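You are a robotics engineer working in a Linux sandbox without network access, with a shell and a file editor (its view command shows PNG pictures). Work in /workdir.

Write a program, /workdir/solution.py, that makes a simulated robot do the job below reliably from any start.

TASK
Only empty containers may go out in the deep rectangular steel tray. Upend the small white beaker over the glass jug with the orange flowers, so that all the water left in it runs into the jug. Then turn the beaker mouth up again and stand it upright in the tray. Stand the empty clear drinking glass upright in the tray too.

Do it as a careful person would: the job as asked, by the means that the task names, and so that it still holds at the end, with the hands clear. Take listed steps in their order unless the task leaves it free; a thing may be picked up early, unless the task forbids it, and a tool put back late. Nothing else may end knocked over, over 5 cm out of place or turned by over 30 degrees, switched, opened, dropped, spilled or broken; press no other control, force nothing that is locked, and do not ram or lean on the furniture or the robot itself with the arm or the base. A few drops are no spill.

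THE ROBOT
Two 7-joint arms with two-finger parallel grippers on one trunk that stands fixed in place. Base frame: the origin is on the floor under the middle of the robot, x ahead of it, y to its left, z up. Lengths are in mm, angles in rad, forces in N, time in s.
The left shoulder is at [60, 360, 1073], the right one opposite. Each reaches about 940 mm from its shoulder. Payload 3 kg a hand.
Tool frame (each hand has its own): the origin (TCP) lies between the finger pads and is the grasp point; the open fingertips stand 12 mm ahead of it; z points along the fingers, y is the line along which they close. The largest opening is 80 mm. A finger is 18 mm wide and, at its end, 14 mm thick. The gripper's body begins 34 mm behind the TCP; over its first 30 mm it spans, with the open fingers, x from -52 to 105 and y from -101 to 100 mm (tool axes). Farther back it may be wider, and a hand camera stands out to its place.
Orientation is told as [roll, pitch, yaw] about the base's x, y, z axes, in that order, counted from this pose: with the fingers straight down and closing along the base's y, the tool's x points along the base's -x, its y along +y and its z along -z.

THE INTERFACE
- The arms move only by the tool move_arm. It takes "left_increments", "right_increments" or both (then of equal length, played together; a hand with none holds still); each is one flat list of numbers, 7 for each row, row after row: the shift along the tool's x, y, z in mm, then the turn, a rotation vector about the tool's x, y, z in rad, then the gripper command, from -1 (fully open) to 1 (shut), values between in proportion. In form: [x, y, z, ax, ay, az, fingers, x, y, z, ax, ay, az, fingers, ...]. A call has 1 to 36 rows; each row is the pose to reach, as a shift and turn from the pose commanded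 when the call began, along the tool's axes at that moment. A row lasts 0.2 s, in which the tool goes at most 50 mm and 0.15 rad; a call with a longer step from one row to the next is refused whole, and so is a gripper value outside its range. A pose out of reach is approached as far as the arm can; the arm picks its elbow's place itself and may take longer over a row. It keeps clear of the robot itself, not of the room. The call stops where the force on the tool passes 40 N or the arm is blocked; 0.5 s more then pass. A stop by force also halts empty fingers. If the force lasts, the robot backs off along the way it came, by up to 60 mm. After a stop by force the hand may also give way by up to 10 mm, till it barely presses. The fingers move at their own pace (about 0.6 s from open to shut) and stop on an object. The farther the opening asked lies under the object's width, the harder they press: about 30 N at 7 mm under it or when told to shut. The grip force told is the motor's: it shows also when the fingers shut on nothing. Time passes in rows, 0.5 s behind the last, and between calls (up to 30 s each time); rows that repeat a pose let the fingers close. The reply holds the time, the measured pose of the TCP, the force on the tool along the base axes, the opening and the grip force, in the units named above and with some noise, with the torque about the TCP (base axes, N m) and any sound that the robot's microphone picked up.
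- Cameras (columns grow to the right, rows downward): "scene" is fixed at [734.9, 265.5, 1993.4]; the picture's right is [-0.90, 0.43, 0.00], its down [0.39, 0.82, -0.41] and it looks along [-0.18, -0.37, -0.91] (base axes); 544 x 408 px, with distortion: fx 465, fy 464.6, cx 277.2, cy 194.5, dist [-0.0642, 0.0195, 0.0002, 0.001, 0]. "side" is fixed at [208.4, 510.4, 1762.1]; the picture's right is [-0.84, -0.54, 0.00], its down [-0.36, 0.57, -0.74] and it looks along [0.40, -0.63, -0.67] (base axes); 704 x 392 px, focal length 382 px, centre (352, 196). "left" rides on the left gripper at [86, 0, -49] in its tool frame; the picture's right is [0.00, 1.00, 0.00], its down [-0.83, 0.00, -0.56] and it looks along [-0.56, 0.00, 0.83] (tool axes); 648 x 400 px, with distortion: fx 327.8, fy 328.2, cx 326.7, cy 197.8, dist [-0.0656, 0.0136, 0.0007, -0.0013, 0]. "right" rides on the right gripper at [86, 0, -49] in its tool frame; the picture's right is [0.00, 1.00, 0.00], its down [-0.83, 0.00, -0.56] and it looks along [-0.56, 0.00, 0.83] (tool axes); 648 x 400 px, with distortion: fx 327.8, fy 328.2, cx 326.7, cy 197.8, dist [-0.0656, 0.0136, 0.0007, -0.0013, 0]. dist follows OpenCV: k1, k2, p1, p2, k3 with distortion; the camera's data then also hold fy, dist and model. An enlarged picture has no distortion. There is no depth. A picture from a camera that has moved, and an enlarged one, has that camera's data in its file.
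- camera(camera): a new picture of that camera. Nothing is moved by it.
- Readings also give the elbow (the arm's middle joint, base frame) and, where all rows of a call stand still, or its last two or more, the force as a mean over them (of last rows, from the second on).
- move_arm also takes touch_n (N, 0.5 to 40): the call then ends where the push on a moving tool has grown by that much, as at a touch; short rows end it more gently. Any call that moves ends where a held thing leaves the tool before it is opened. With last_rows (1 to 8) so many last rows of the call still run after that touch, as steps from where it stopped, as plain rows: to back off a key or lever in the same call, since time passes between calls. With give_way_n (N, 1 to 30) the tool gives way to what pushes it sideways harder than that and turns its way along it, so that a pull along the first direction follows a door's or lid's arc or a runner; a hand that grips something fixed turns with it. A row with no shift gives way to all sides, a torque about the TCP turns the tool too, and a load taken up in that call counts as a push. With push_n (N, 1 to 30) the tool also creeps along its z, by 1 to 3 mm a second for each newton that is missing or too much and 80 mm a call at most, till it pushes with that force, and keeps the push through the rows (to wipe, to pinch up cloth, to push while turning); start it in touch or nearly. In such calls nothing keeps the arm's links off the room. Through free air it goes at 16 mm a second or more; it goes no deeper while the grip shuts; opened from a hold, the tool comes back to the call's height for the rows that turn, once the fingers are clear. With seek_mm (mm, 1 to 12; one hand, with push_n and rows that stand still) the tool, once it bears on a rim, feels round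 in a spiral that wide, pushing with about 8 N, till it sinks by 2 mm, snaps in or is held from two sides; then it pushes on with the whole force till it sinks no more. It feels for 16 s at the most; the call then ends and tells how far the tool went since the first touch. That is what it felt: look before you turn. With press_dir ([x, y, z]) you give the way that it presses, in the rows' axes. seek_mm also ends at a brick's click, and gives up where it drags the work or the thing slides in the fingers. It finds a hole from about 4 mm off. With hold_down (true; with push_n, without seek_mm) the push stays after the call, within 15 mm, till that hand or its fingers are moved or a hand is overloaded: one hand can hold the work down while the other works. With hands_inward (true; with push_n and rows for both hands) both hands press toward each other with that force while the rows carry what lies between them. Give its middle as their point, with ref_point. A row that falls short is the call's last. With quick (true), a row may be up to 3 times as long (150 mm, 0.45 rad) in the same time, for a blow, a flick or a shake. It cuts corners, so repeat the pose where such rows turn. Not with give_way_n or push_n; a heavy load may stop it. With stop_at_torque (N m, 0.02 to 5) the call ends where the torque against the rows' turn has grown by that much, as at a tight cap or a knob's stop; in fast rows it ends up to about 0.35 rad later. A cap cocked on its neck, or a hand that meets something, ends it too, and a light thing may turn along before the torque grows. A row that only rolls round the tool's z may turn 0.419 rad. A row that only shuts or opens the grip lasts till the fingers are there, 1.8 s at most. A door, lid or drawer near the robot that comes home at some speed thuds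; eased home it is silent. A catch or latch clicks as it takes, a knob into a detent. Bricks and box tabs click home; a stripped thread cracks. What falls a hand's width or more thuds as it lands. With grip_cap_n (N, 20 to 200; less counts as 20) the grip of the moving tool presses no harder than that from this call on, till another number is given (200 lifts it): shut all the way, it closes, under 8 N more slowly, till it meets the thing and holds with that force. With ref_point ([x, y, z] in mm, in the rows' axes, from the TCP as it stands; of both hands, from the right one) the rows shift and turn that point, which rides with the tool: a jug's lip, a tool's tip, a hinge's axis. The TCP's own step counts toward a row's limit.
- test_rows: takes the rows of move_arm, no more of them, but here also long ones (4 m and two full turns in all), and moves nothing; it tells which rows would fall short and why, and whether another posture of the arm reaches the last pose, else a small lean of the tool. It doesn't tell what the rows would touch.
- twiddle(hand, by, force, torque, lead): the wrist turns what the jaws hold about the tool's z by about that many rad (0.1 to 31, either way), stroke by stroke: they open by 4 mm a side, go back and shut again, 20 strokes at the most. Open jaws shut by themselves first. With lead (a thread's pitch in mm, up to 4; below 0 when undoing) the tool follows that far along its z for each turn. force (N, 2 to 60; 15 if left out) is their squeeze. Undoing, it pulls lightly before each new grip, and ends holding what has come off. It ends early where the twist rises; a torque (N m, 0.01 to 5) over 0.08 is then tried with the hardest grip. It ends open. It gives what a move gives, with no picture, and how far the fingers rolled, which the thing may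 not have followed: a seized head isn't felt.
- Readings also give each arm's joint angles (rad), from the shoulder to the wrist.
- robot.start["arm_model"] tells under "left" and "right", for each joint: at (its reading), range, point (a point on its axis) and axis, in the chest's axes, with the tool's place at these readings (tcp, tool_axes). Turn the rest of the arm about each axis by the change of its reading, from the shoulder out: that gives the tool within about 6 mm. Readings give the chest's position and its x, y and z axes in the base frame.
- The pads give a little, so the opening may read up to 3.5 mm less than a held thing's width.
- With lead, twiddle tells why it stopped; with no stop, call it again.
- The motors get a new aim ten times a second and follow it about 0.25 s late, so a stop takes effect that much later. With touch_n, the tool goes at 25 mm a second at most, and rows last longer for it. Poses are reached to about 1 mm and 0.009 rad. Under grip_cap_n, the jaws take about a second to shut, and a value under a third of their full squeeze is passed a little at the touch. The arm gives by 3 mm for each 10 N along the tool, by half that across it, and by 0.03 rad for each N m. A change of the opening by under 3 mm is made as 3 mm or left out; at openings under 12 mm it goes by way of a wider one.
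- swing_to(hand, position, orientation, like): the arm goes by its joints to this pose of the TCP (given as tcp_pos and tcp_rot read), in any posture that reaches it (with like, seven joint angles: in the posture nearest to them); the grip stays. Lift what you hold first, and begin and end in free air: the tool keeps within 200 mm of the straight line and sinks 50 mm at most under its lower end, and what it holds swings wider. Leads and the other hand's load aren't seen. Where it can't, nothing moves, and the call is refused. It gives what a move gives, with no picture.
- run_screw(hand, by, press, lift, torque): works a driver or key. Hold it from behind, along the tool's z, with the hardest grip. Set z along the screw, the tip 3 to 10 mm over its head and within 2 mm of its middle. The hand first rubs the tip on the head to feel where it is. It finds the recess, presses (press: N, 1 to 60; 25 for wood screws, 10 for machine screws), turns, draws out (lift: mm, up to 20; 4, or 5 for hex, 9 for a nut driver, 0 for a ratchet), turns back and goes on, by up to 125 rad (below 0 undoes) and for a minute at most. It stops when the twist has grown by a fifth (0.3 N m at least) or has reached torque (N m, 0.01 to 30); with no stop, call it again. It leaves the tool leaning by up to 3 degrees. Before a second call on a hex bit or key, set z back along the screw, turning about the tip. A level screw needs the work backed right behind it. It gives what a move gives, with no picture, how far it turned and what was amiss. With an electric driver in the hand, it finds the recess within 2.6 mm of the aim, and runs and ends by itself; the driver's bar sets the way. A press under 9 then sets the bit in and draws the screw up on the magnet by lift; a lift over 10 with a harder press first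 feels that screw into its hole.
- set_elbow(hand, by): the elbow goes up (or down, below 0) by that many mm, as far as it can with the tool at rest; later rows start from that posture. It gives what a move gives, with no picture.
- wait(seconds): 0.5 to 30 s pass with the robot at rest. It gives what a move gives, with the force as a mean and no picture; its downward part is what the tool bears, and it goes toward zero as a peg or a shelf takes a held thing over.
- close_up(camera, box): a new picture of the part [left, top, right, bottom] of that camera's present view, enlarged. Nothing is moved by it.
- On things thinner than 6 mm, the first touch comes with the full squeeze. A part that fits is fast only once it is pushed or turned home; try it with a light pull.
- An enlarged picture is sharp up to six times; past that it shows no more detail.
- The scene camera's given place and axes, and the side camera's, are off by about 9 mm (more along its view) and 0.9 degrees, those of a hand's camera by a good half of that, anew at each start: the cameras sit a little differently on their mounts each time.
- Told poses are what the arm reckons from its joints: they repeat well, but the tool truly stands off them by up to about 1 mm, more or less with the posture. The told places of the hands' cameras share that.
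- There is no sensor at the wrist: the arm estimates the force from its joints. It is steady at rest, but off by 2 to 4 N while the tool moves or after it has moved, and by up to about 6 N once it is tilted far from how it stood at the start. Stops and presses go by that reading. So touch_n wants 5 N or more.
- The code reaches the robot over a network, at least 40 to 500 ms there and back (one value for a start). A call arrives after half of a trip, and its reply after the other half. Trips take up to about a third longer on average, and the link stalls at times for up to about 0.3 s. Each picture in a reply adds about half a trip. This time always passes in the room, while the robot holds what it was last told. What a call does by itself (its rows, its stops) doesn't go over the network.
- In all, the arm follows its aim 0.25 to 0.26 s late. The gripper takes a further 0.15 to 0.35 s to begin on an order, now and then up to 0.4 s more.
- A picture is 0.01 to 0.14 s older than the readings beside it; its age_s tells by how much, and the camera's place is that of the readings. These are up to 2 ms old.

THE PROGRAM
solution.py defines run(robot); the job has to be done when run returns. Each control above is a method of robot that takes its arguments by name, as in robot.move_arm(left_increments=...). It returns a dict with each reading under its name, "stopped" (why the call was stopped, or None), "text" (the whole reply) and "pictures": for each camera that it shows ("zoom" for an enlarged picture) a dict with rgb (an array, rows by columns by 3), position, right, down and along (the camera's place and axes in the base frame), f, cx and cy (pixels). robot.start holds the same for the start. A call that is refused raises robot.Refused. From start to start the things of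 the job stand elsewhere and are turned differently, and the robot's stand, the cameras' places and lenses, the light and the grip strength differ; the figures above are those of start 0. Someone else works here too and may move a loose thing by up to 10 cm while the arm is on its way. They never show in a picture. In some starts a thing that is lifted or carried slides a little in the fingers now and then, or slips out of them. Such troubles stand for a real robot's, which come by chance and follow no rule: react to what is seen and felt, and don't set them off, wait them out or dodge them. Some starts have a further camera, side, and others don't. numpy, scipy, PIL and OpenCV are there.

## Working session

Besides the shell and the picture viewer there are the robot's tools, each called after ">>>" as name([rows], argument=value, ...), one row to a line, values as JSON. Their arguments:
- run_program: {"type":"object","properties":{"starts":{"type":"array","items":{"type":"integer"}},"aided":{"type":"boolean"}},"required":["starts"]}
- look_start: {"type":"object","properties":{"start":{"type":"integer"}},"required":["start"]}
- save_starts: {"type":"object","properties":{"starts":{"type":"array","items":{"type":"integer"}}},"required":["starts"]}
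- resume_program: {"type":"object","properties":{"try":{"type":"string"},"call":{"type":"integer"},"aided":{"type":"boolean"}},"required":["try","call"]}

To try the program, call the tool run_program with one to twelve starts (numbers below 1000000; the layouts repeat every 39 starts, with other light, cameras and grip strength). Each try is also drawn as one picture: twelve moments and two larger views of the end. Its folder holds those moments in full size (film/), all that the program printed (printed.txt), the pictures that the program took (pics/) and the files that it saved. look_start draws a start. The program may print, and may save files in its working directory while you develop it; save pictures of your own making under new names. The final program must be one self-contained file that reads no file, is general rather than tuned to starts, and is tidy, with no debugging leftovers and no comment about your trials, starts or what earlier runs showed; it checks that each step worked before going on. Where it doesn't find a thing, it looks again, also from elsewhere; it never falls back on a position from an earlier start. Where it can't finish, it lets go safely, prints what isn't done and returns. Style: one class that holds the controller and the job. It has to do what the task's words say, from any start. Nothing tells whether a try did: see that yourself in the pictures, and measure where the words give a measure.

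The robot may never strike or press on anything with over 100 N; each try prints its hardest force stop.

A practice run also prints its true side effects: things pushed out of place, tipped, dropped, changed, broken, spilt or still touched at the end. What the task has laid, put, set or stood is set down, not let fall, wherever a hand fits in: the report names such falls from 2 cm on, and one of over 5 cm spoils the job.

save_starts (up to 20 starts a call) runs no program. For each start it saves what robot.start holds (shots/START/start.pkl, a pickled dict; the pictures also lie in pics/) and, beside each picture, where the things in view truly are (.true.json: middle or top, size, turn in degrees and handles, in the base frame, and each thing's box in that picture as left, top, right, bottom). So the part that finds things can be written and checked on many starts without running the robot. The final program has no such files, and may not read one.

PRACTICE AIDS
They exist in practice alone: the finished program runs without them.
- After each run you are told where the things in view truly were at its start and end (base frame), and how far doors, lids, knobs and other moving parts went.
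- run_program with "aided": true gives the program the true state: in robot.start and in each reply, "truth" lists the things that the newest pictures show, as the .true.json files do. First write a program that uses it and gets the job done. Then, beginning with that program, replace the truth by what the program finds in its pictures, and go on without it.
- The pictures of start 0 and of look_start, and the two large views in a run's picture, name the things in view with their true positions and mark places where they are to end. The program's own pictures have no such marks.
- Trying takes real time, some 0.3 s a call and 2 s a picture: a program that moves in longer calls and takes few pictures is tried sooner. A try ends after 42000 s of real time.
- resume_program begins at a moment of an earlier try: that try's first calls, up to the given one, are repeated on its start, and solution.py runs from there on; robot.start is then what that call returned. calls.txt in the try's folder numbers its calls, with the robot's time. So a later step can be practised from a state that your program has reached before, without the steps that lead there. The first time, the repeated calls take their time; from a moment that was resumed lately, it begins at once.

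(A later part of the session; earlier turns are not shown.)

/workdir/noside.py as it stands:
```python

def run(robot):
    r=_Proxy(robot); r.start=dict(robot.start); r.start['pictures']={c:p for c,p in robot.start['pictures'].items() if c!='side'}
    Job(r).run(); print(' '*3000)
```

View /workdir/v/a.png

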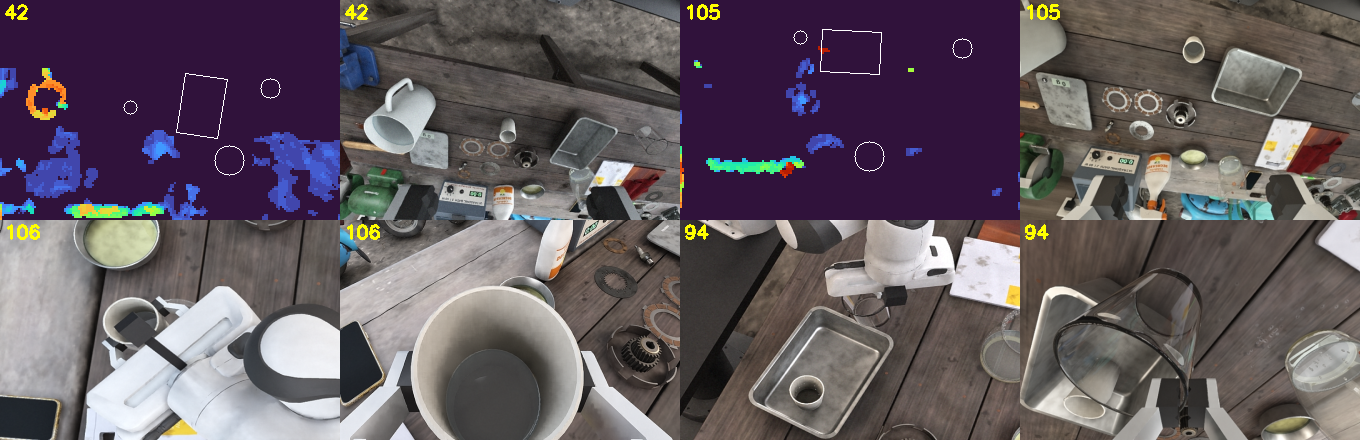

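```bash
cd /workdir && wc -l main.py dev.py noside.py && sed -n 1,330p main.py
```

```text
  925 main.py
   50 dev.py
    4 noside.py
  979 total
"""Empty the beaker into the jug, then stand the beaker and the glass in the tray.

The things are found by their rims. One Kalman filter joins the sightings of
all cameras and learns how each camera sits on its mount; stereo from the hand
cameras maps the rest of the bench. The beaker is upended in a grip from the
side, stood down, and taken again from above, since only that grip fits into
the tray. The glass is as wide as the open jaws and is taken by its wall.

Lengths are in mm, angles in rad. A pose is (x, y, z, yaw, dip, roll): the
fingers point along yaw and by dip below the level, and roll is the turn about
them, 0 with the hand's camera underneath.
"""
from itertools import product

import cv2
import numpy as np
from numpy.linalg import norm
from scipy import ndimage
from scipy.spatial import cKDTree
from scipy.spatial.transform import Rotation

HANDS = ("right", "left")
INWARD = {"right": 1, "left": -1}
CAMERAS = HANDS + ("scene", "side")

BENCH = 940.0
TRAY_FLOOR = BENCH + 4
WORK_MIDDLE, WORK_SPAN = (640, 0), (420, 620)

# A thing's outline runs round a core rectangle, which is a point for round
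# things. Counted from the core, "rim" is the distance of the visible rim and
# "wall" the range that is solid.
THINGS = ("tray", "beaker", "glass", "jug")
FALLEN = "fallen beaker"
SHAPES = {
    "tray": dict(height=75, core=(96.5, 61.7), rim=19.0, wall=(12, 23)),
    "beaker": dict(height=75, core=(0, 0), rim=27.8, wall=(0, 29)),
    "glass": dict(height=92, core=(0, 0), rim=38.5, wall=(0, 40)),
    "jug": dict(height=166, core=(0, 0), rim=50.7, wall=(0, 62)),
    FALLEN: dict(height=26, core=(37.5, 0), rim=29.0, foot=23.0),
}

# How a thing is sought: the grid, the range of turns, and the shares of its
# outline that edges follow by chance and in a clear view.
SEARCH = {
    "tray": dict(cell=2.0, turns=np.pi, match=(0.3, 0.9)),
    "beaker": dict(cell=0.8, turns=0, match=(0.5, 0.95)),
    "glass": dict(cell=0.8, turns=0, match=(0.3, 0.8)),
    "jug": dict(cell=0.9, turns=0, match=(0.2, 0.7)),
    FALLEN: dict(cell=1.2, turns=2 * np.pi, match=(0.55, 0.95)),
}
SEEN = 0.55             # clear views' worth by which a thing counts as seen

# The filter's state: shift and turn of each camera, then x, y of each thing.
STATE = {name: slice(6 * i, 6 * i + 6) for i, name in enumerate(CAMERAS)}
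STATE.update({name: slice(24 + 2 * i, 26 + 2 * i) for i, name in enumerate(THINGS)})
STATE[FALLEN] = STATE["beaker"]
MOUNT_SPREAD = np.array([6.0, 6.0, 12.0, 0.011, 0.011, 0.011])

# Grips from above: the TCP's offsets from the thing's axis along the jaws,
# the openings to come and to leave with, and the widths that mean a hold.
OPEN = 80.0
TOP_GRIPS = {
    "beaker": dict(offsets=(0.0,), come=OPEN, leave=72.0, hold=(48.0, 60.0)),
    "glass": dict(offsets=(37.0, -37.0), come=40.0, leave=24.0, hold=(1.2, 12.0)),
}
TOP_GRIPS[FALLEN] = TOP_GRIPS["beaker"]
TOP_DEPTH = 23          # of the TCP under the rim
SLOTS = {"beaker": (52, 66), "glass": (44, 58)}     # from the tray's middle, along it

SIDE_HEIGHT, SIDE_DIP = 52, 0.25        # the grip from the side
POUR_HEIGHT = BENCH + SHAPES["jug"]["height"] + 124     # lets the hand roll over the jug
CARRY_HEIGHT = POUR_HEIGHT + 30         # the hand sinks while the arm changes its posture
BEAKER_TAPER = 0.14     # growth of its width with height, which tells a slide
THROW = 6               # how far the water flies on beyond the lip

# The hand without its fingers, as x, y, z ranges in the tool frame.
HAND_BOXES = (((-52, 32), (-102, 102), (-105, -34)),
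              ((32, 106), (-25, 25), (-85, -34)),
              ((-50, 50), (-50, 50), (-260, -105)))
LINK_RADIUS = 60
REST_JOINTS = np.array([0.1, -0.7, 0.0, 1.7, 0.0, 2.1, 0.0])
STRAIGHT_ELBOW = 0.62   # the elbow's angle at full reach
ELBOW_SWING = 0.25      # turned out farther, the elbow sinks as the hand rolls
DOWN = np.pi / 2
ATTEMPTS = 5


class Job:
    """The controller and the job. A step that doesn't work raises RuntimeError."""

    def __init__(self, robot):
        self.robot = robot
        self.reading = robot.start
        self.cameras = [name for name in CAMERAS if name in robot.start["pictures"]]
        self.opening = dict.fromkeys(HANDS, OPEN)
        self.pose = {hand: np.array([*self.reading[hand + "_tcp_pos"],
                                     self.reading[hand + "_tcp_rot"][2], DOWN, 0.0])
                     for hand in HANDS}
        self.rest = {hand: self.mirrored(hand, (300, -330, 1430, 0.2, DOWN, 0))
                     for hand in HANDS}
        self.hull = np.vstack([self.surface(box) for box in HAND_BOXES])

        self.mean = np.zeros(32)
        self.cov = np.diag(np.r_[np.kron([0.58, 0.58, 1, 1], MOUNT_SPREAD), np.zeros(8)] ** 2)
        self.yaw = {}                               # of each thing that is found
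        self.floor = dict.fromkeys(SHAPES, BENCH)   # what each thing stands on
        self.clutter = None                         # all else on the bench
        self.front = np.inf                         # the bench reaches at least this near
        self.held = None                            # hand, thing, and pose it was taken at
        self.poured = self.spilt = False

    # ---------------------------------------------------------------- geometry

    @staticmethod
    def turn(vector):
        return Rotation.from_rotvec(vector).as_matrix()

    @staticmethod
    def heading(yaw):
        return np.array([np.cos(yaw), np.sin(yaw)])

    @staticmethod
    def axes(pose):
        return Rotation.from_euler("ZYZ", [pose[3], DOWN + pose[4], pose[5]]).as_matrix()

    @staticmethod
    def mirrored(hand, pose):
        """A pose of the right hand, for either hand."""
        return np.array(pose, float) * ([1, INWARD[hand]] * 3)

    @staticmethod
    def at_height(pose, height):
        return np.r_[pose[:2], height, pose[3:]]

    def shifted(self, pose, offset):
        """The pose moved along its own tool axes."""
        return np.r_[pose[:3] + self.axes(pose) @ offset, pose[3:]]

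    @staticmethod
    def steps(path, shift, twist):
        """The poses after a path's first, at most shift and twist apart."""
        poses = []
        for start, end in zip(path, path[1:]):
            change = end - start
            count = max(1, norm(change[:3]) / shift, abs(change[3:]).sum() / twist)
            poses.extend(np.linspace(start, end, int(np.ceil(count)) + 1)[1:])
        return poses

    @staticmethod
    def surface(box):
        """Points all over the faces of a box."""
        points = np.array(list(product(*(np.linspace(low, high, (high - low) // 18 + 2)
                                         for low, high in box))))
        return points[(points[..., None] == box).any((1, 2))]

    def from_shoulder(self, hand, point):
        """Distance and bearing of a point, in plan."""
        x, y = np.subtract(point[:2], self.robot.start["arm_model"][hand]["point"][0][:2])
        return np.hypot(x, y), np.arctan2(y, x)

    # ------------------------------------------------------------------ seeing

    def place(self, name):
        return self.mean[STATE[name]].copy()

    def top(self, name):
        return self.floor[name] + SHAPES[name]["height"]

    def outlook(self, camera, picture):
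        """Place and axes of a picture's camera, with its mount error put right."""
        axes = np.column_stack([picture[key] for key in ("right", "down", "along")])
        error = self.mean[STATE[camera]]
        return picture["position"] + axes @ error[:3], axes @ self.turn(error[3:])

    def sample(self, camera, picture, image, points):
        """The image's values at points of the room, and which points it shows."""
        origin, axes = self.outlook(camera, picture)
        x, y, depth = np.moveaxis(((points - origin) @ axes).astype("f4"), -1, 0)
        x, y = (np.clip(side / np.maximum(depth, 1), -3, 3) for side in (x, y))
        k1, k2, p1, p2, k3 = map(float, picture.get("dist", np.zeros(5)))
        r2 = x * x + y * y
        gain = 1 + r2 * (k1 + r2 * (k2 + r2 * k3)) + 2 * (p1 * y + p2 * x)
        u = picture["cx"] - 0.5 + picture["f"] * (x * gain + p2 * r2)
        v = picture["cy"] - 0.5 + picture.get("fy", picture["f"]) * (y * gain + p1 * r2)
        rows, columns = image.shape
        shown = (depth > 1) & (u > 2) & (u < columns - 3) & (v > 2) & (v < rows - 3)
        values = cv2.remap(image, u.astype("f4"), v.astype("f4"), cv2.INTER_CUBIC,
                           borderMode=cv2.BORDER_REPLICATE)
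        return values, shown

    @staticmethod
    def grey(picture, blur):
        return cv2.GaussianBlur(np.log(np.float32(picture["rgb"]).mean(2) + 20), (0, 0), blur)

    @staticmethod
    def off_core(name, offsets, yaw):
        """Way from a thing's core to points; x, y are held as complex numbers."""
        length, width = SHAPES[name]["core"]
        local = offsets * np.exp(-1j * yaw)
        nearest = np.clip(local.real, -length, length) + 1j * np.clip(local.imag, -width, width)
        return (local - nearest) * np.exp(1j * yaw)

    def off_outline(self, name, offsets, yaw, ray):
        """Distance and direction from a thing's outline, seen along ray, to points."""
        shape = SHAPES[name]
        if name != FALLEN:
            way = self.off_core(name, offsets, yaw)
            return abs(way) - shape["rim"], np.angle(way)
        angles = np.linspace(0, 2 * np.pi, 90, endpoint=False)
        normals = self.heading(yaw + angles)
        along = shape["core"][0] * np.cos(angles)
        across = np.hypot(np.sin(angles), ray[:2] @ normals / ray[2])
        bounds = np.maximum(shape["rim"] * across + along, shape["foot"] * across - along)
        beyond = np.dstack([offsets.real, offsets.imag]) @ normals - bounds
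        return beyond.max(-1), yaw + angles[beyond.argmax(-1)]

    def sight(self, name, camera, picture, middle, span):
        """Spots near middle where the picture's edges run along the thing's outline."""
        (cell, turns, (chance, clear)), level = SEARCH[name].values(), self.top(name)
        extent = SHAPES[name]["rim"] + np.hypot(*SHAPES[name]["core"]) + 5 * cell
        xs, ys = (np.arange(m - s - extent, m + s + extent, cell) for m, s in zip(middle, span))
        origin, axes = self.outlook(camera, picture)
        ray = [*middle, level] - origin
        blur = max(0.3, 0.5 * cell * picture["f"] / norm(ray))
        grid = np.stack(np.broadcast_arrays(xs[:, None], ys, level), -1)
        plan, shown = self.sample(camera, picture, self.grey(picture, blur), grid)

        # Edge directions as double angles: bright and dark rims match alike.
        gx, gy = cv2.Scharr(plan, -1, 0, 1) / 32, cv2.Scharr(plan, -1, 1, 0) / 32
        power, cos2, sin2 = (cv2.GaussianBlur(part, (0, 0), 0.7) for part in
                             (gx * gx + gy * gy, gx * gx - gy * gy, 2 * gx * gy))
        weight = shown / (power + 1e-4 * cell)
        cos2, sin2 = cos2 * weight, sin2 * weight

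        steps = cell * np.arange(-int(extent / cell), int(extent / cell) + 1)
        match, yaws = np.zeros_like(plan), np.zeros_like(plan)
        for yaw in np.linspace(0, turns, 1 + int(19 * turns), endpoint=False):
            distance, direction = self.off_outline(name, steps[:, None] + 1j * steps, yaw, ray)
            line = np.exp(-0.25 * (distance / cell) ** 2)
            kernel = line / line.sum() * np.exp(2j * direction)
            score = (cv2.filter2D(cos2, -1, np.float32(kernel.real))
                     + cv2.filter2D(sin2, -1, np.float32(kernel.imag)))
            yaws[score > match] = yaw
            match = np.maximum(match, score)

        peaks = (match > chance) & (match == cv2.dilate(match, np.ones((11, 11))))
        peaks &= (abs(grid[..., :2] - middle) <= span).all(-1)
        best = np.argsort(-match[peaks])[:20]
        worth = np.interp(match[peaks][best], (chance, clear), (0, 1))
        spots = list(zip(worth, grid[peaks][best], yaws[peaks][best]))
        return dict(camera=camera, origin=origin, axes=axes, spots=spots)

    def restarted(self, name, place, spread):
        """The filter's state with all that it knew of one thing replaced."""
        mean, cov, own = self.mean.copy(), self.cov.copy(), STATE[name]
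        mean[own] = place
        cov[own, :] = cov[:, own] = 0
        cov[own, own] = spread ** 2 * np.eye(2)
        return mean, cov

    def weigh(self, name, sightings, mean, cov):
        """Feed a filter state with the spot of each sighting that suits it best."""
        votes, folds = 0j, 1 if name == FALLEN else 2
        by_camera = dict.fromkeys(CAMERAS, 0.0)
        for sighting in sightings:
            mount, axes, options = STATE[sighting["camera"]], sighting["axes"], []
            for worth, point, yaw in sighting["spots"]:
                ray = point - sighting["origin"]
                onto_rim = np.column_stack([np.eye(2), -ray[:2] / ray[2]])
                slope = np.zeros((2, len(mean)))
                slope[:, STATE[name]] = np.eye(2)
                slope[:, mount] = -onto_rim @ np.hstack([axes, np.cross(axes.T, ray).T])
                miss = point[:2] - mean[STATE[name]] - slope[:, mount] @ (mean - self.mean)[mount]
                noise = (1.4 * SEARCH[name]["cell"]) ** 2 * onto_rim @ onto_rim.T
                trust = np.linalg.inv(slope @ cov @ slope.T + noise)
                merit = worth * (1 - miss @ trust @ miss / 20)
                if merit > 0:
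                    options.append((merit, yaw, miss, slope, trust))
            if options:
                merit, yaw, miss, slope, trust = max(options, key=lambda option: option[0])
                gain = cov @ slope.T @ trust
                mean, cov = mean + gain @ miss, cov - gain @ slope @ cov
                cov = (cov + cov.T) / 2
                votes += merit * np.exp(1j * folds * yaw)
                by_camera[sighting["camera"]] += merit
        return dict(support=abs(votes), cameras=sum(min(1, part) for part in by_camera.values()),
                    mean=mean, cov=cov, place=mean[STATE[name]], yaw=np.angle(votes) / folds)

    def guesses(self, name, sightings):
        """Distinct places on which sightings agree, the best first, whatever was known before."""
        ranked = sorted((s for s in sightings if s["spots"]), key=lambda s: -s["spots"][0][0])
        tried, distinct = [], []
        for first in ranked:
            others = [s for s in ranked if s is not first]
            for spot in first["spots"][:5]:
                tried.append(self.weigh(name, [dict(first, spots=[spot])] + others,
                                        *self.restarted(name, spot[1][:2], 200)))
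        for guess in sorted(tried, key=lambda guess: -guess["support"]):
            if all(norm(guess["place"] - other["place"]) > 20 for other in distinct):
                distinct.append(guess)
        return distinct

    def believe(self, name, guess):
        self.mean, self.cov, self.yaw[name] = guess["mean"], guess["cov"], guess["yaw"]

    def picture(self, camera):
        return self.robot.camera(camera=camera)["pictures"][camera]

    def close_ups(self, name, cameras, middle, span):
        """Sightings from new enlarged pictures, by each camera that has the place in view."""
        for camera in cameras:
            point, lens = np.r_[middle, self.top(name)], self.robot.start["pictures"][camera]
            if camera in HANDS:
                now, axes_now = self.measured(camera, self.reading)
                then, axes_then = self.measured(camera, self.robot.start)
                point = then + axes_then @ axes_now.T @ (point - now)
            origin, axes = self.outlook(camera, lens)
            x, y, depth = (point - origin) @ axes
            scale, size = lens["f"] / max(depth, 1), np.shape(lens["rgb"])[1::-1]
            pixel = np.array([lens["cx"] + scale * x, lens["cy"] + scale * y])
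            if (pixel > 0).all() and (pixel < size).all():
                half = scale * (span + SHAPES[name]["rim"] + SHAPES[name]["core"][0])
                box = np.clip([pixel - half, pixel + half], 0, size).astype(int)
                reply = self.robot.close_up(camera=camera, box=box.ravel().tolist())
                yield self.sight(name, camera, reply["pictures"]["zoom"], middle, (span, span))

    def survey(self, elsewhere=False):
        """Look over the whole bench, find the four things and map what else stands there."""
        views, triples = [], {}
```

```bash
cd /workdir && sed -n 330,660p main.py
```

```text
        views, triples = [], {}
        change = np.array([50, 30, -70, 0.15, 0, 0]) * elsewhere
        for hand in HANDS:
            self.park(hand)
        for hand in HANDS:
            rest = self.mirrored(hand, self.rest[hand])
            tour = [self.mirrored(hand, pose + change) for pose in (
                rest - [0, 70, 0, 0, 0, 0], rest, rest + [70, 0, 0, 0, 0, 0],
                (500, -250, 1420, 0.3, 1.1, -DOWN), (690, -150, 1420, 0.3, 0.75, -np.pi))]
            for pose in tour:
                self.move(hand, [pose])
                views.append((hand, self.picture(hand)))
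            triples[hand] = [picture for _, picture in views[-5:-2]]
            self.park(hand)
        views += [(camera, self.picture(camera)) for camera in self.cameras[2:]]
        for name in THINGS:
            self.identify(name, views)
            length, width = SHAPES[name]["core"]
            depth = abs(self.heading(self.yaw[name])) @ [length, width] + SHAPES[name]["rim"]
            self.front = min(self.front, self.place(name)[0] - depth)
        self.map_clutter(np.vstack([self.stereo(hand, *triples[hand]) for hand in HANDS]))

    def identify(self, name, views):
        """Find a thing anywhere on the bench; look closely at whatever comes near it."""
        wide = [self.sight(name, *view, WORK_MIDDLE, WORK_SPAN) for view in views]
        rivals, checked = self.guesses(name, wide), []
        for rival in rivals[:4]:
            if rival["support"] > 0.55 * rivals[0]["support"]:
                near = [self.sight(name, *view, rival["place"], (30, 30)) for view in views]
                near += self.close_ups(name, self.cameras, rival["place"], 45)
                checked.append(self.weigh(name, near, rival["mean"], rival["cov"]) | {"of": rival})
        best = max(checked, key=lambda guess: guess["support"], default=None)
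        if best is None or best["support"] < 4 * SEEN or best["cameras"] < 1 + SEEN:
            raise RuntimeError(f"the {name} is not seen standing on the bench")
        self.believe(name, best["of"])

    def stereo(self, hand, beside, middle, ahead):
        """Points of the room at which three pictures of one hand agree."""
        details = [(picture, self.grey(picture, 1) - self.grey(picture, 3))
                   for picture in (middle, beside, ahead)]
        origin, axes = self.outlook(hand, middle)
        v, u = np.indices(details[0][1].shape)
        rays = np.dstack([u - middle["cx"], v - middle["cy"], np.full(u.shape, middle["f"])]) @ axes.T
        rays /= -rays[..., 2:]
        own, _ = self.sample(hand, *details[0], origin + 500 * rays)
        best, drops = np.zeros_like(own), np.zeros_like(own)
        for drop in 1 / np.linspace(1 / origin[2], 1 / (origin[2] - BENCH - 240), 80):
            match = 1.0
            for detail in details[1:]:
                other, shown = self.sample(hand, *detail, origin + drop * rays)
                power = cv2.blur(own * own + other * other, (11, 11)) + 2e-4
                match = np.minimum(match, 2 * shown * cv2.blur(own * other, (11, 11)) / power)
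            drops[match > best] = drop
            best = np.maximum(best, match)
        return (origin + drops[..., None] * rays)[best > 0.75]

    def map_clutter(self, points):
        """Keep the dense points that belong to none of the four things, as solid columns."""
        edges = [np.arange(self.front - 30, 1200, 8), np.arange(-900, 900, 8),
                 np.arange(BENCH + 14, BENCH + 240, 8)]
        count = np.histogramdd(points, edges)[0]
        cells = np.stack(np.meshgrid(*(edge[:-1] + 4 for edge in edges), indexing="ij"), -1)
        solid = (count > 0) & (27 * ndimage.uniform_filter(count, 3) > 40)
        for name in THINGS:
            halo = np.where(cells[solid][:, 2] > self.top(name) - 25, 50, 28)
            solid[solid] = self.gap(name, cells[solid], filled=True) > halo
        clumps, _ = ndimage.label(solid, np.ones((3, 3, 3)))
        solid &= np.bincount(clumps.ravel())[clumps] > 7
        solid = np.logical_or.accumulate(solid[..., ::-1], axis=2)[..., ::-1]
        self.clutter = cKDTree(cells[solid])

    def confirm(self, name, hand=None, spread=2.5):
        """Check that a thing stands where it is thought to, first with that hand's camera.

        With no hand looking at it, the arm may hide it; then it is enough
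        that it is not seen elsewhere.
        """
        cov, own = self.cov.copy(), STATE[name]
        cov[own, own] += spread ** 2 * np.eye(2)
        cameras = sorted(self.cameras, key=lambda camera: (camera != hand, camera in HANDS))
        sightings, elsewhere = [], False
        for sighting in self.close_ups(name, cameras, self.place(name), 60 if hand else 110):
            sightings.append(sighting)
            here = self.weigh(name, sightings, self.mean, cov)
            rival = max((0.75 * guess["support"] for guess in self.guesses(name, sightings)
                         if norm(guess["place"] - here["place"]) > 4), default=0)
            if here["support"] > max(SEEN, rival):
                self.believe(name, here)
                return
            elsewhere = rival > max(SEEN / 2, here["support"])
        if hand or elsewhere:
            raise RuntimeError(f"the {name} is not seen where it was expected")

    def find(self, name, span=125):
        """Look round a thing's last place; tell whether it is seen there, at rest."""
        for _ in range(8):
            sightings = list(self.close_ups(name, self.cameras, self.place(name), span))
            here = self.weigh(name, sightings, self.mean, self.cov)
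            best = (self.guesses(name, sightings) + [here])[0]
            if here["support"] > max(SEEN, 0.7 * best["support"]):
                self.believe(name, here)
                return True
            if best["support"] < 2 * SEEN:
                break
            self.believe(name, best)
        return False

    # ---------------------------------------------------------------- planning

    def arm(self, hand, joints):
        """Points of the seven joints and the TCP; axes of the joints and of the tool."""
        model = self.robot.start["arm_model"][hand]
        points = np.vstack([model["point"], model["tcp"]]) + self.robot.start["chest position"]
        axes = np.vstack([model["axis"], model["tool_axes"]])
        turns = self.turn(axes[:7] * (joints - model["at"])[:, None])
        for i in reversed(range(7)):
            points[i + 1:] = points[i] + (points[i + 1:] - points[i]) @ turns[i].T
            axes[i + 1:] = axes[i + 1:] @ turns[i].T
        return points, axes

    def solve(self, hand, pose, joints):
        """Joint angles near the given ones, elbow up, that reach a pose; else None."""
        low, high = (np.array(self.robot.start["arm_model"][hand]["range"]) + [0.06, -0.06]).T
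        low[3] = STRAIGHT_ELBOW
        if pose[4] >= DOWN:
            high[3] = np.pi     # from above, the arm comes nearer by swinging its elbow out
        wanted = self.axes(pose)
        for _ in range(25):
            points, axes = self.arm(hand, joints)
            miss = np.r_[(pose[:3] - points[7]) / 300,
                         Rotation.from_matrix(wanted @ axes[7:]).as_rotvec()]
            if norm(miss) < 0.003:
                return joints
            slope = np.vstack([np.cross(axes[:7], points[7] - points[:7]).T / 300, axes[:7].T])
            slope[:, 2] = 0
            change = slope.T @ np.linalg.solve(slope @ slope.T + 5e-4 * np.eye(6), miss)
            joints = np.clip(joints + change / max(1, abs(change).max() / 0.4), low, high)
        return None

    def gap(self, name, points, filled=False):
        """Distance of each point from one of the four things."""
        inner, outer = SHAPES[name]["wall"]
        out = abs(self.off_core(name, (points[:, :2] - self.place(name)) @ [1, 1j], self.yaw[name]))
        aside = out - np.clip(out, 0 if filled else inner, outer)
        return np.hypot(aside, np.maximum(0, points[:, 2] - self.top(name)))

    def room(self, points, handled):
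        """Least distance from the points to what stands on the bench, but for one thing."""
        gaps = [self.gap(name, points) for name in THINGS if name != handled]
        return np.min(gaps + [self.clutter.query(points, distance_upper_bound=100)[0]])

    def hand_room(self, pose, opening, handled):
        """The room round the fingers, and that round the rest of the hand."""
        fingers = np.array([(x, way * (opening / 2 + y), z) for way, x in product((1, -1), (10, -10))
                            for y, z in ((0, 12), (15, 12), (22, -10), (28, -22))])
        return [self.room(pose[:3] + part @ self.axes(pose).T, handled)
                for part in (fingers, self.hull)]

    def postures(self, hand, path):
        """Poses along a path from rest, each with its joint angles; empty if out of reach."""
        joints, found = REST_JOINTS, []
        for pose in self.steps([self.rest[hand], *path], 60, 0.35):
            joints = self.solve(hand, pose, joints)
            if joints is None:
                return []
            found.append((pose, joints))
        return found

    def path_room(self, hand, path, opening, handled):
        """The least room of hand and arm on a path from rest; below 0 if out of reach."""
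        rooms = []
        for pose, joints in self.postures(hand, path):
            points, axes = self.arm(hand, joints)
            links = np.vstack([np.linspace(points[3], points[5], 6), points[6],
                               points[5] + 65 * axes[5], points[5] - 65 * axes[5]])
            rooms.append(min(self.room(links, handled), links[:, 2].min() - BENCH) - LINK_RADIUS)
            rooms.extend(self.hand_room(pose, opening, handled))
        return min(rooms, default=-1)

    def in_reach(self, hand, path):
        """Whether the robot itself finds that it can follow a path from here."""
        coarse = 1.0
        while len(poses := self.steps([self.pose[hand], *path], 200 * coarse, 0.7 * coarse)) > 36:
            coarse *= 1.2
        rows = self.rows(hand, poses).ravel().tolist()
        return "fall short" not in self.robot.test_rows(**{hand + "_increments": rows})["text"]

    def top_grip(self, hand, name, place, floor, offset, opening, height):
        """The roomiest pose from above for a thing standing at place, with its merit."""
        options = []
        for slant in np.linspace(-1.8, 1.8, 19):
            yaw = self.from_shoulder(hand, place)[1] + slant
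            level = floor + SHAPES[name]["height"] - TOP_DEPTH
            pose = self.shifted(np.r_[place, level, yaw, DOWN, 0], (0, offset, 0))
            rooms = np.minimum(self.hand_room(pose, opening, name), 22)
            reach = self.from_shoulder(hand, pose)[0]
            strain = max(0, reach - 640, 4 * (280 - reach))
            if rooms.min() > 3:
                options.append((rooms.sum() - 3 * abs(slant) - 0.08 * strain, pose))
        for merit, pose in sorted(options, key=lambda option: -option[0]):
            if self.path_room(hand, [self.at_height(pose, height), pose], opening, name) > 3:
                return merit, pose
        return None

    def plan_transfer(self, name, place, target, floor):
        """The arguments of transfer for a thing standing at place; or None."""
        shape, grip = SHAPES[name], TOP_GRIPS[name]
        outline = shape["rim"] * self.heading(np.arange(0, 2 * np.pi, 0.4)).T
        track = (np.linspace(place, target, 30)[:, None] + outline).reshape(-1, 2)
        for height in BENCH + np.array([165, 195, 280]):
            foot = np.full(len(track), height + TOP_DEPTH - shape["height"])
            if self.room(np.c_[track, foot], name) < 15:
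                continue
            options = []
            for hand, offset in product(HANDS, grip["offsets"]):
                take = self.top_grip(hand, name, place, self.floor[name], offset, grip["come"], height)
                put = take and self.top_grip(hand, name, target, floor, offset, grip["leave"], height)
                if put:
                    merit = take[0] + put[0] - 0.01 * self.from_shoulder(hand, place)[0]
                    options.append((merit, hand, take[1], put[1]))
            for _, hand, take, put in sorted(options, key=lambda option: -option[0]):
                over, across = self.at_height(take, height), self.at_height(put, height)
                path = [over, take, over, across, put]
                if self.path_room(hand, path, grip["leave"], name) > 3 and self.in_reach(hand, path):
                    return hand, name, take, put, height, target, floor
        return None

    def side_grips(self, hand, place, way):
        """Ways into a side grip on a beaker at place, the hand slanting that way to its arm.

        Each is a merit and the poses from high up down to the grip.
        """
        reach, bearing = self.from_shoulder(hand, place)
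        for slant in np.arange(0.25, 1.4, 0.1):
            pose = np.r_[place, BENCH + SIDE_HEIGHT - 1, bearing + way * slant, SIDE_DIP, way * np.pi]
            grip, before = self.shifted(pose, (0, 0, -4)), self.shifted(pose, (0, 0, -64))
            high = self.at_height(before, CARRY_HEIGHT) * [1, 1, 1, 1, 1, 0.75]
            room = min(self.hand_room(before, OPEN, "beaker") + self.hand_room(grip, OPEN, "beaker"))
            if room > 12:
                merit = min(room, 35) - 15 * abs(slant - 0.5) - 0.05 * max(0, reach - 650)
                yield merit, [high, self.at_height(before, grip[2] + 95), before, grip]

    def tipping(self, hand, slant, short, slid=0.0):
        """Poses that upend the beaker, its lip staying over the jug.

        The hand stands at slant to its arm, which keeps the wrist bent, and
        tips the beaker to that side. It aims short of the jug's middle by
        short; slid is how far the beaker has sunk in the fingers.
        """
        bearing, way = self.from_shoulder(hand, self.place("jug"))[1], np.sign(slant)
        aim = self.place("jug") - short * self.heading(bearing)
        aside = self.heading(bearing + slant + way * np.pi / 2)
        lip, poses = SHAPES["beaker"]["height"] - SIDE_HEIGHT - slid, []
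        for tilt in np.linspace(0, np.pi, 9):
            out = (lip + THROW) * np.sin(tilt) + SHAPES["beaker"]["rim"] * max(0, np.cos(tilt))
            dip = np.interp(tilt, [1.9, np.pi], [SIDE_DIP, -0.1])
            poses.append(np.r_[aim - out * aside, POUR_HEIGHT, bearing + slant, dip,
                               way * (np.pi - tilt)])
        poses[0][:2] -= 25 * self.heading(bearing)
        return poses

    def level_carry(self, hand, start, end):
        """Poses at carrying height on which the hand's slant to its arm changes evenly."""
        poses = np.linspace(*(self.at_height(pose, CARRY_HEIGHT) for pose in (start, end)), 6)
        bearings = np.array([self.from_shoulder(hand, pose)[1] for pose in poses])
        poses[:, 3] += bearings - np.linspace(bearings[0], bearings[-1], len(poses))
        return list(poses)

    def plan_tippings(self):
        """For each hand and side that can pour: hand, slant, and how far it aims short."""
        found = []
        for hand, way in product(HANDS, (1, -1)):
            for short, slant in product((0, 6, 12, 18), (0.4, 0.3, 0.55, 0.75)):
                path = self.tipping(hand, way * slant, short)[::-1]
                if self.path_room(hand, path, OPEN, "beaker") > 8 and self.in_reach(hand, path):
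                    found.append((hand, way * slant, short))
                    break
        return [tip for tip in found if tip[2] <= max(6, min(other[2] for other in found))]

    def plan_pour(self, place, tippings):
        """Hand, approach, slant and short aim for pouring a beaker at place; or None."""
        options = [(merit - short, hand, approach, slant, short) for hand, slant, short in tippings
                   for merit, approach in self.side_grips(hand, place, np.sign(slant))]
        for _, hand, approach, slant, short in sorted(options, key=lambda option: -option[0]):
            tipping = self.tipping(hand, slant, short)
            path = approach + self.level_carry(hand, approach[-1], tipping[0]) + tipping[1:]
            if self.path_room(hand, path, OPEN, "beaker") > 8 and self.in_reach(hand, path):
                return hand, approach, slant, short
        return None

    def plan_stow(self, name, place):
        """The transfer of a thing at place to a free end of the tray; or None."""
        middle, along = self.place("tray"), self.heading(self.yaw["tray"])
        other = self.place("glass" if name == "beaker" else "beaker")

        def stretch(end):
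            return max(self.from_shoulder("right", middle + end * SLOTS["beaker"][0] * along)[0],
                       self.from_shoulder("left", middle - end * SLOTS["glass"][0] * along)[0] - 30)

        for distance, end in product(SLOTS[name], sorted((1, -1), key=stretch)):
            slot = middle + end * distance * along
            if norm(slot - other) > SHAPES["beaker"]["rim"] + SHAPES["glass"]["rim"] + 12:
                if plan := self.plan_transfer(name, place, slot, TRAY_FLOOR):
                    return plan
        return None

    def plan_righting(self):
        """Hand, grip on the fallen beaker, and the approach of the side grip that it becomes."""
        mouth = self.yaw[FALLEN]
        point = self.place(FALLEN) + (SIDE_HEIGHT - SHAPES[FALLEN]["core"][0]) * self.heading(mouth)
        options = []
        for hand, yaw, lean, spin in product(HANDS, (mouth - np.pi, mouth + np.pi), (0.18, 0.0),
                                             np.linspace(-0.28, 0.28, 5)):
            aside = np.arctan2(spin, lean)
            pose = np.r_[point, self.top(FALLEN) + 1, yaw + aside, DOWN + np.hypot(spin, lean), aside]
            grip = self.shifted(pose, (0, 0, -5))
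            reach, bearing = self.from_shoulder(hand, point)
            merit = min(15, *self.hand_room(grip, OPEN, "beaker")) + 30 * lean - 10 * abs(spin)
            options.append((merit - abs(yaw - bearing) - 0.01 * reach, hand, grip))
        for _, hand, grip in sorted(options, key=lambda option: -option[0]):
            path = [self.shifted(grip, (0, 0, -150)), grip]
            if self.path_room(hand, path, OPEN, "beaker") > 1 and self.in_reach(hand, path):
                for place, way in product(self.free_places("beaker"), (INWARD[hand], -INWARD[hand])):
                    for _, approach in sorted(self.side_grips(hand, place, way),
                                              key=lambda option: -option[0])[:2]:
                        if self.path_room(hand, approach, OPEN, "beaker") > 8:
                            return hand, grip, approach
        raise RuntimeError("no hand can pick up the fallen beaker")

    def free_places(self, name):
        """Places with room round them; first those near the thing and away from the edge."""
```

```bash
cd /workdir && sed -n 660,1000p main.py; cat dev.py noside.py
```

```text
        """Places with room round them; first those near the thing and away from the edge."""
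        across = [self.place(other)[1] for other in THINGS]
        places = np.array(list(product(self.front + np.array([55, 95, 135]),
                                       np.arange(min(across) - 150, max(across) + 150, 35))))
        free = [place for place in places if self.room(np.array([[*place, BENCH]]), name) > 70]
        return sorted(free, key=lambda place: norm(place - self.place(name)) - 1.5 * place[0])

    # ------------------------------------------------------------------ moving

    @staticmethod
    def measured(hand, reading):
        turn = Rotation.from_euler("xyz", reading[hand + "_tcp_rot"]).as_matrix()
        return np.array(reading[hand + "_tcp_pos"]), turn * [-1, 1, -1]

    def width(self, hand):
        return self.reading[hand + "_gripper_width"]

    def rows(self, hand, poses):
        """Rows of move_arm for poses, from where the hand stands; turns may pass half a turn."""
        position, axes = self.measured(hand, self.reading)
        rows, turn = [], np.zeros(3)
        for pose in poses:
            short = Rotation.from_matrix(axes.T @ self.axes(pose)).as_rotvec()
            long = short * (1 - 2 * np.pi / max(norm(short), 1))
            turn = long if norm(short) > 1 and norm(long - turn) < norm(short - turn) else short
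            rows.append([*(pose[:3] - position) @ axes, *turn, 1 - 2 * self.opening[hand] / OPEN])
        return np.array(rows)

    def move(self, hand, path, shift=36, twist=0.13, **options):
        """Follow a path to its end. With touch_n, tell whether a touch ended it early."""
        poses = self.steps([self.pose[hand], *path], shift, twist)
        for first in range(0, len(poses), 34):
            part = poses[first:first + 34]
            rows = self.rows(hand, part)
            if norm(rows[0, 3:6]) > 0.14:
                rows = np.vstack([np.linspace([0] * 6 + [rows[0, 6]], rows[0], 4)[1:3], rows])
            self.reading = self.robot.move_arm(
                **{hand + "_increments": rows.ravel().tolist()}, **options)
            misses = norm(self.rows(hand, part) * [1, 1, 1, 150, 150, 150, 0], axis=1)
            stopped = self.reading["stopped"]
            if stopped or misses[-1] > 14:
                self.pose[hand] = np.r_[self.reading[hand + "_tcp_pos"], part[misses.argmin()][3:]]
                self.check_hold()
                if stopped and "touch_n" in options:
                    return True
                raise RuntimeError(f"the {hand} arm stopped: {stopped or 'short of its aim'}")
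            self.pose[hand] = part[-1]
            self.check_hold()
        return False

    def swing(self, hand, *path):
        """Go by the joints to a path's end, in free air, and into the posture planned for it."""
        pose, postures = path[-1], self.postures(hand, path)
        angles = Rotation.from_matrix(self.axes(pose) * [-1, 1, -1]).as_euler("xyz")
        joints = postures[-1][1].tolist() if postures else self.reading[hand + "_joint angles"]
        try:
            self.reading = self.robot.swing_to(hand=hand, position=pose[:3].tolist(),
                                               orientation=angles.tolist(), like=joints)
        except self.robot.Refused:
            self.move(hand, [pose])
        if self.reading["stopped"]:
            position, axes = self.measured(hand, self.reading)
            yaw, tilt, roll = Rotation.from_matrix(axes).as_euler("ZYZ")
            self.pose[hand] = np.r_[position, yaw, tilt - DOWN, np.copysign(roll, pose[5] or roll)]
            raise RuntimeError(f"the {hand} arm stopped: {self.reading['stopped']}")
        self.pose[hand] = pose
        self.check_hold()

    def grip(self, hand, opening):
        self.opening[hand] = opening
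        row = [0.0] * 6 + [1 - 2 * opening / OPEN]
        self.reading = self.robot.move_arm(**{hand + "_increments": row * 2})

    def check_hold(self):
        if self.held:
            hand, name, _ = self.held
            narrow, wide = TOP_GRIPS[name]["hold"]
            if not narrow < self.width(hand) < wide:
                self.held = None
                raise RuntimeError(f"the {name} is not in the fingers")

    def take(self, hand, name, stations, grip):
        """Grip a thing, after a look at it from each station on the way."""
        planned, change = self.place(name), np.zeros(6)
        for station in stations:
            self.move(hand, [station + change], shift=25)
            self.confirm(name, hand)
            change[:2] = self.place(name) - planned
        self.move(hand, [self.shifted(grip + change, (0, 0, -46))], shift=20)
        if self.move(hand, [grip + change], shift=5, touch_n=10):
            raise RuntimeError(f"the hand met something on its way to the {name}")
        self.grip(hand, 0)
        self.held = hand, name, grip + change
        self.check_hold()

    def set_down(self, hand, pose, opening):
        """Lower what the hand holds till it stands, wherever it sits in the fingers, and let go."""
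        self.move(hand, [self.at_height(pose, pose[2] + 25)], shift=20)
        last = np.inf
        while self.move(hand, [self.at_height(pose, pose[2] - 8)], shift=2, touch_n=6):
            height = self.pose[hand][2]
            if height < pose[2] + 3 or last - height < 3:
                break
            last = height
        self.held = None
        self.grip(hand, opening)

    def park(self, hand):
        """Go straight up clear of the things, then to rest."""
        pose, rest = self.pose[hand], self.rest[hand]
        if pose[2] < POUR_HEIGHT and pose[4] > 1:
            self.move(hand, [self.at_height(pose, max(pose[2], BENCH + 165)), rest])
        elif pose[2] < POUR_HEIGHT:
            self.move(hand, [self.at_height(pose, CARRY_HEIGHT)])
        if pose is not rest:
            self.swing(hand, rest)

    def make_safe(self):
        """Stand what is held back where it was taken, and take both hands away."""
        if self.held:
            hand, name, taken = self.held
            pose = self.pose[hand]
            if taken[4] == DOWN:
                height = max(pose[2], BENCH + 165)
                path = [self.at_height(pose, height), self.at_height(taken, height)]
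            else:
                path = self.level_carry(hand, np.r_[pose[:4], taken[4:]], taken)
            if norm(pose[:2] - taken[:2]) > 10:
                self.move(hand, path, shift=28)
            self.set_down(hand, taken, TOP_GRIPS[name]["come"])
        for hand in HANDS:
            self.park(hand)
            if self.opening[hand] != OPEN:
                self.grip(hand, OPEN)

    # ----------------------------------------------------------------- the job

    def transfer(self, hand, name, take, put, height, target, floor):
        """Take a thing from above, stand it at target and see it standing there."""
        self.opening[hand] = TOP_GRIPS[name]["come"]
        self.move(hand, [self.at_height(take, height)])
        self.take(hand, name, [self.shifted(take, (-20, 0, -TOP_DEPTH - 48))], take)
        self.move(hand, [self.at_height(self.pose[hand], height)], shift=20)
        self.move(hand, [self.at_height(put, height)], shift=28)
        if floor == TRAY_FLOOR:
            self.confirm("tray")
        self.set_down(hand, put, TOP_GRIPS[name]["leave"])
        self.floor[name] = floor
        self.mean, self.cov = self.restarted(name, target, 5)
        self.move(hand, [self.at_height(self.pose[hand], height)], shift=20)
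        self.confirm(name, hand)
        self.opening[hand] = OPEN
        self.park(hand)

    def stand_beaker(self, hand, grip, approach):
        """Stand the beaker down from a side grip, back away and see it standing."""
        self.set_down(hand, grip, OPEN)
        self.floor["beaker"] = BENCH
        self.mean, self.cov = self.restarted("beaker", self.shifted(grip, (0, 0, 4))[:2], 5)
        before = self.shifted(self.pose[hand], (0, 0, -60))
        self.move(hand, [before, self.at_height(before, approach[1][2])], shift=20)
        self.confirm("beaker", hand)
        self.move(hand, approach[:1])
        self.park(hand)

    def right_beaker(self):
        """Pick the fallen beaker up and stand it on a free place."""
        hand, grip, approach = self.plan_righting()
        self.move(hand, [self.shifted(grip, (0, 0, -150))])
        self.take(hand, FALLEN, [self.shifted(grip, (0, 0, -110))], grip)
        self.move(hand, [self.at_height(self.pose[hand], BENCH + 165)], shift=20)
        self.park(hand)
        self.swing(hand, approach[0])
        self.move(hand, [approach[1], self.at_height(approach[-1], approach[1][2])], shift=25)
        self.held = hand, "beaker", approach[-1]
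        self.stand_beaker(hand, approach[-1], approach)

    def look_round(self):
        """See where the things stand now, and right the beaker if it has fallen over."""
        lost = [name for name in THINGS if not self.find(name)]
        if "beaker" in lost and self.find(FALLEN, span=200):
            self.spilt = self.spilt or not self.poured
            self.right_beaker()
            lost.remove("beaker")
        if lost:
            self.survey(elsewhere=True)

    def prepare(self, name, plan_from):
        """The plan for a thing's next step; if its place allows none, stand it elsewhere first."""
        if plan := plan_from(self.place(name)):
            return plan
        for place in self.free_places(name):
            if plan_from(place) and (move := self.plan_transfer(name, self.place(name), place, BENCH)):
                self.transfer(*move)
                if plan := plan_from(self.place(name)):
                    return plan
        self.clutter = None
        raise RuntimeError(f"no hand has a free way with the {name}")

    def pour(self):
        """Upend the beaker over the jug, turn it back and stand it down."""
        if self.poured:
            return
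        tippings = self.plan_tippings()
        hand, approach, slant, short = self.prepare(
            "beaker", lambda place: self.plan_pour(place, tippings))
        self.swing(hand, approach[0])
        self.take(hand, "beaker", approach[1:3], approach[3])
        grip, first_width = self.pose[hand], self.width(hand)
        carry = self.level_carry(hand, grip, self.tipping(hand, slant, short)[0])
        self.move(hand, carry, shift=28)
        if abs(self.reading[hand + "_joint angles"][2]) > ELBOW_SWING:
            self.swing(hand, *approach, *carry)
        self.confirm("jug")

        slid = np.clip((self.width(hand) - first_width) / BEAKER_TAPER, -15, 15)
        tipping = self.tipping(hand, slant, short, slid)
        self.move(hand, tipping[:2], twist=0.1)
        self.move(hand, tipping[2:6], twist=0.05)
        self.move(hand, tipping[6:] + 6 * tipping[-1:], twist=0.1)
        self.poured = True
        self.move(hand, tipping[-2::-1] + carry[::-1])
        self.stand_beaker(hand, grip, approach)

    def stow(self, *names):
        """Stand those of the things in the tray that are not in it yet."""
        for name in names:
            offset = (self.place(name) - self.place("tray")) @ [1, 1j]
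            if abs(self.off_core("tray", offset, self.yaw["tray"])) > 1:
                self.transfer(*self.prepare(name, lambda place: self.plan_stow(name, place)))

    def attempt(self, step):
        """Do a step after a fresh look; on a trouble, let go safely and begin it anew."""
        for count in range(ATTEMPTS + 1):
            try:
                self.make_safe()
                if count == ATTEMPTS:
                    break
                if self.clutter is None:
                    self.survey(elsewhere=count % 2 == 1)
                else:
                    self.look_round()
                step()
                return True
            except (RuntimeError, self.robot.Refused) as trouble:
                print(f"Trouble: {trouble}.")
        return False

    def run(self):
        steps = {"emptying the beaker into the jug": self.pour,
                 "standing the beaker in the tray": lambda: self.stow("beaker"),
                 "standing the glass in the tray": lambda: self.stow("beaker", "glass"),
                 "seeing both upright in the tray": lambda: self.stow("beaker", "glass")}
        undone = list(steps)
        while undone and self.attempt(steps[undone[0]]):
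            undone.pop(0)
        if self.spilt:
            undone.insert(0, "getting all the water into the jug, as the beaker fell over")
        if undone:
            print("Not done: " + "; ".join(undone) + ".")
        else:
            print("Done: the beaker is emptied and stands in the tray with the glass.")


def run(robot):
    Job(robot).run()


import time as _t, traceback as _tb
np.set_printoptions(precision=2,suppress=True,linewidth=200)
class _Proxy:
    def __init__(s,r): s._r=r; s.start=r.start; s.Refused=r.Refused; s.T={}; s._note(r.start)
    def _note(s,rep):
        for t in rep.get('truth',[]):
            n={'beaker of detergent':'beaker','glass jug':'jug','wash tray':'tray','tumbler':'glass'}.get(t['name'])
            if n: s.T[n]=t
    def xy(s,n):
        n=n.split()[-1]
        if n not in s.T: return np.full(2,np.nan)
        t=s.T[n]; c=np.array(t.get('centre',t.get('top'))[:2],float)
        return c+24*Job.heading(np.radians(t['yaw'])) if n=='jug' else c
    def __getattr__(s,k):
        def f(**kw):
            try: rep=getattr(s._r,k)(**kw)
            except s.Refused as e: print('  REFUSED',k,str(e)[:200]); raise
            s._note(rep)
            if k=='set_elbow': print('  ELBOW',rep[kw['hand']+'_joint angles'])
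            if k=='test_rows' and 'every row' not in rep['text']: print('  TEST',rep['text'][:260].replace('\n',' '))
            return rep
        return f
def _wrap(name,after):
    f=getattr(Job,name)
    def g(s,*a,**k):
        try: r=f(s,*a,**k)
        except RuntimeError: after(s,'RAISED',*a,**k); raise
        after(s,r,*a,**k); return r
    setattr(Job,name,g)
def _mv(s,r,h,*a,**k):
    R=s.reading; print('  mv %.0f'%R['time_s'],h[0],s.pose[h],'e%.1f'%norm(s.pose[h][:3]-R[h+'_tcp_pos']),'q',np.array(R[h+'_joint angles']),'el%.0f,%.0f'%tuple(R[h+'_elbow'][::2]),'F',R[h+'_wrist_force'],'w',s.width(h),r or '',(R['stopped'] or '')[-60:],[(k,v) for k,v in R.items() if k not in s.robot.start and 'joints allow' not in k] or '')
_wrap('move',_mv); _wrap('grip',_mv)
_wrap('believe',lambda s,r,n,g:print('BEL',n,'sup %.2f'%g['support'],g['place'],'err',g['place']-s.robot.xy(n),'yaw %.0f'%np.degrees(g['yaw'])))
_wrap('guesses',lambda s,r,n,S:print('   gs',n,''.join(x['camera'][:2]+',' for x in S) if len(S)<5 else len(S),[(round(float(g['support']),2),*g['place'].astype(int).tolist()) for g in r[:3]]))
_wrap('plan_tippings',lambda s,r:print('TIP',r))
def _pl(s,r,n,*a):
    if r=='RAISED': return
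    if len(r)==4: print('POUR',(r[0],r[1][-1],r[2:]))
_wrap('prepare',_pl)
_wrap('swing',lambda s,r,*a:(print('  swing',end=''),_mv(s,r,*a)))
_wrap('plan_righting',lambda s,r:print('RIGHTING',r if r=='RAISED' else (r[0],r[1],r[2][-1])))
_wrap('weigh',lambda s,r,n,S,*a:len(S)>10+len(s.cameras[2:]) and print('   CHK',n,'%.2f cams %.2f'%(r['support'],r['cameras']),r['place']))
_wrap('survey',lambda s,r,*a,**k:print('SURVEY',r))
_wrap('plan_transfer',lambda s,r,*a:print('TRANSFER',a,r and (r[0],*r[2:5])))
_wrap('map_clutter',lambda s,r,*a:np.save('clutter.npy',s.clutter.data))
def run(robot):
    t0=_t.process_time()
    Job(_Proxy(robot)).run(); print('cpu %.0f'%(_t.process_time()-t0)); print(' '*3000)

def run(robot):
    r=_Proxy(robot); r.start=dict(robot.start); r.start['pictures']={c:p for c,p in robot.start['pictures'].items() if c!='side'}
    Job(r).run(); print(' '*3000)
```

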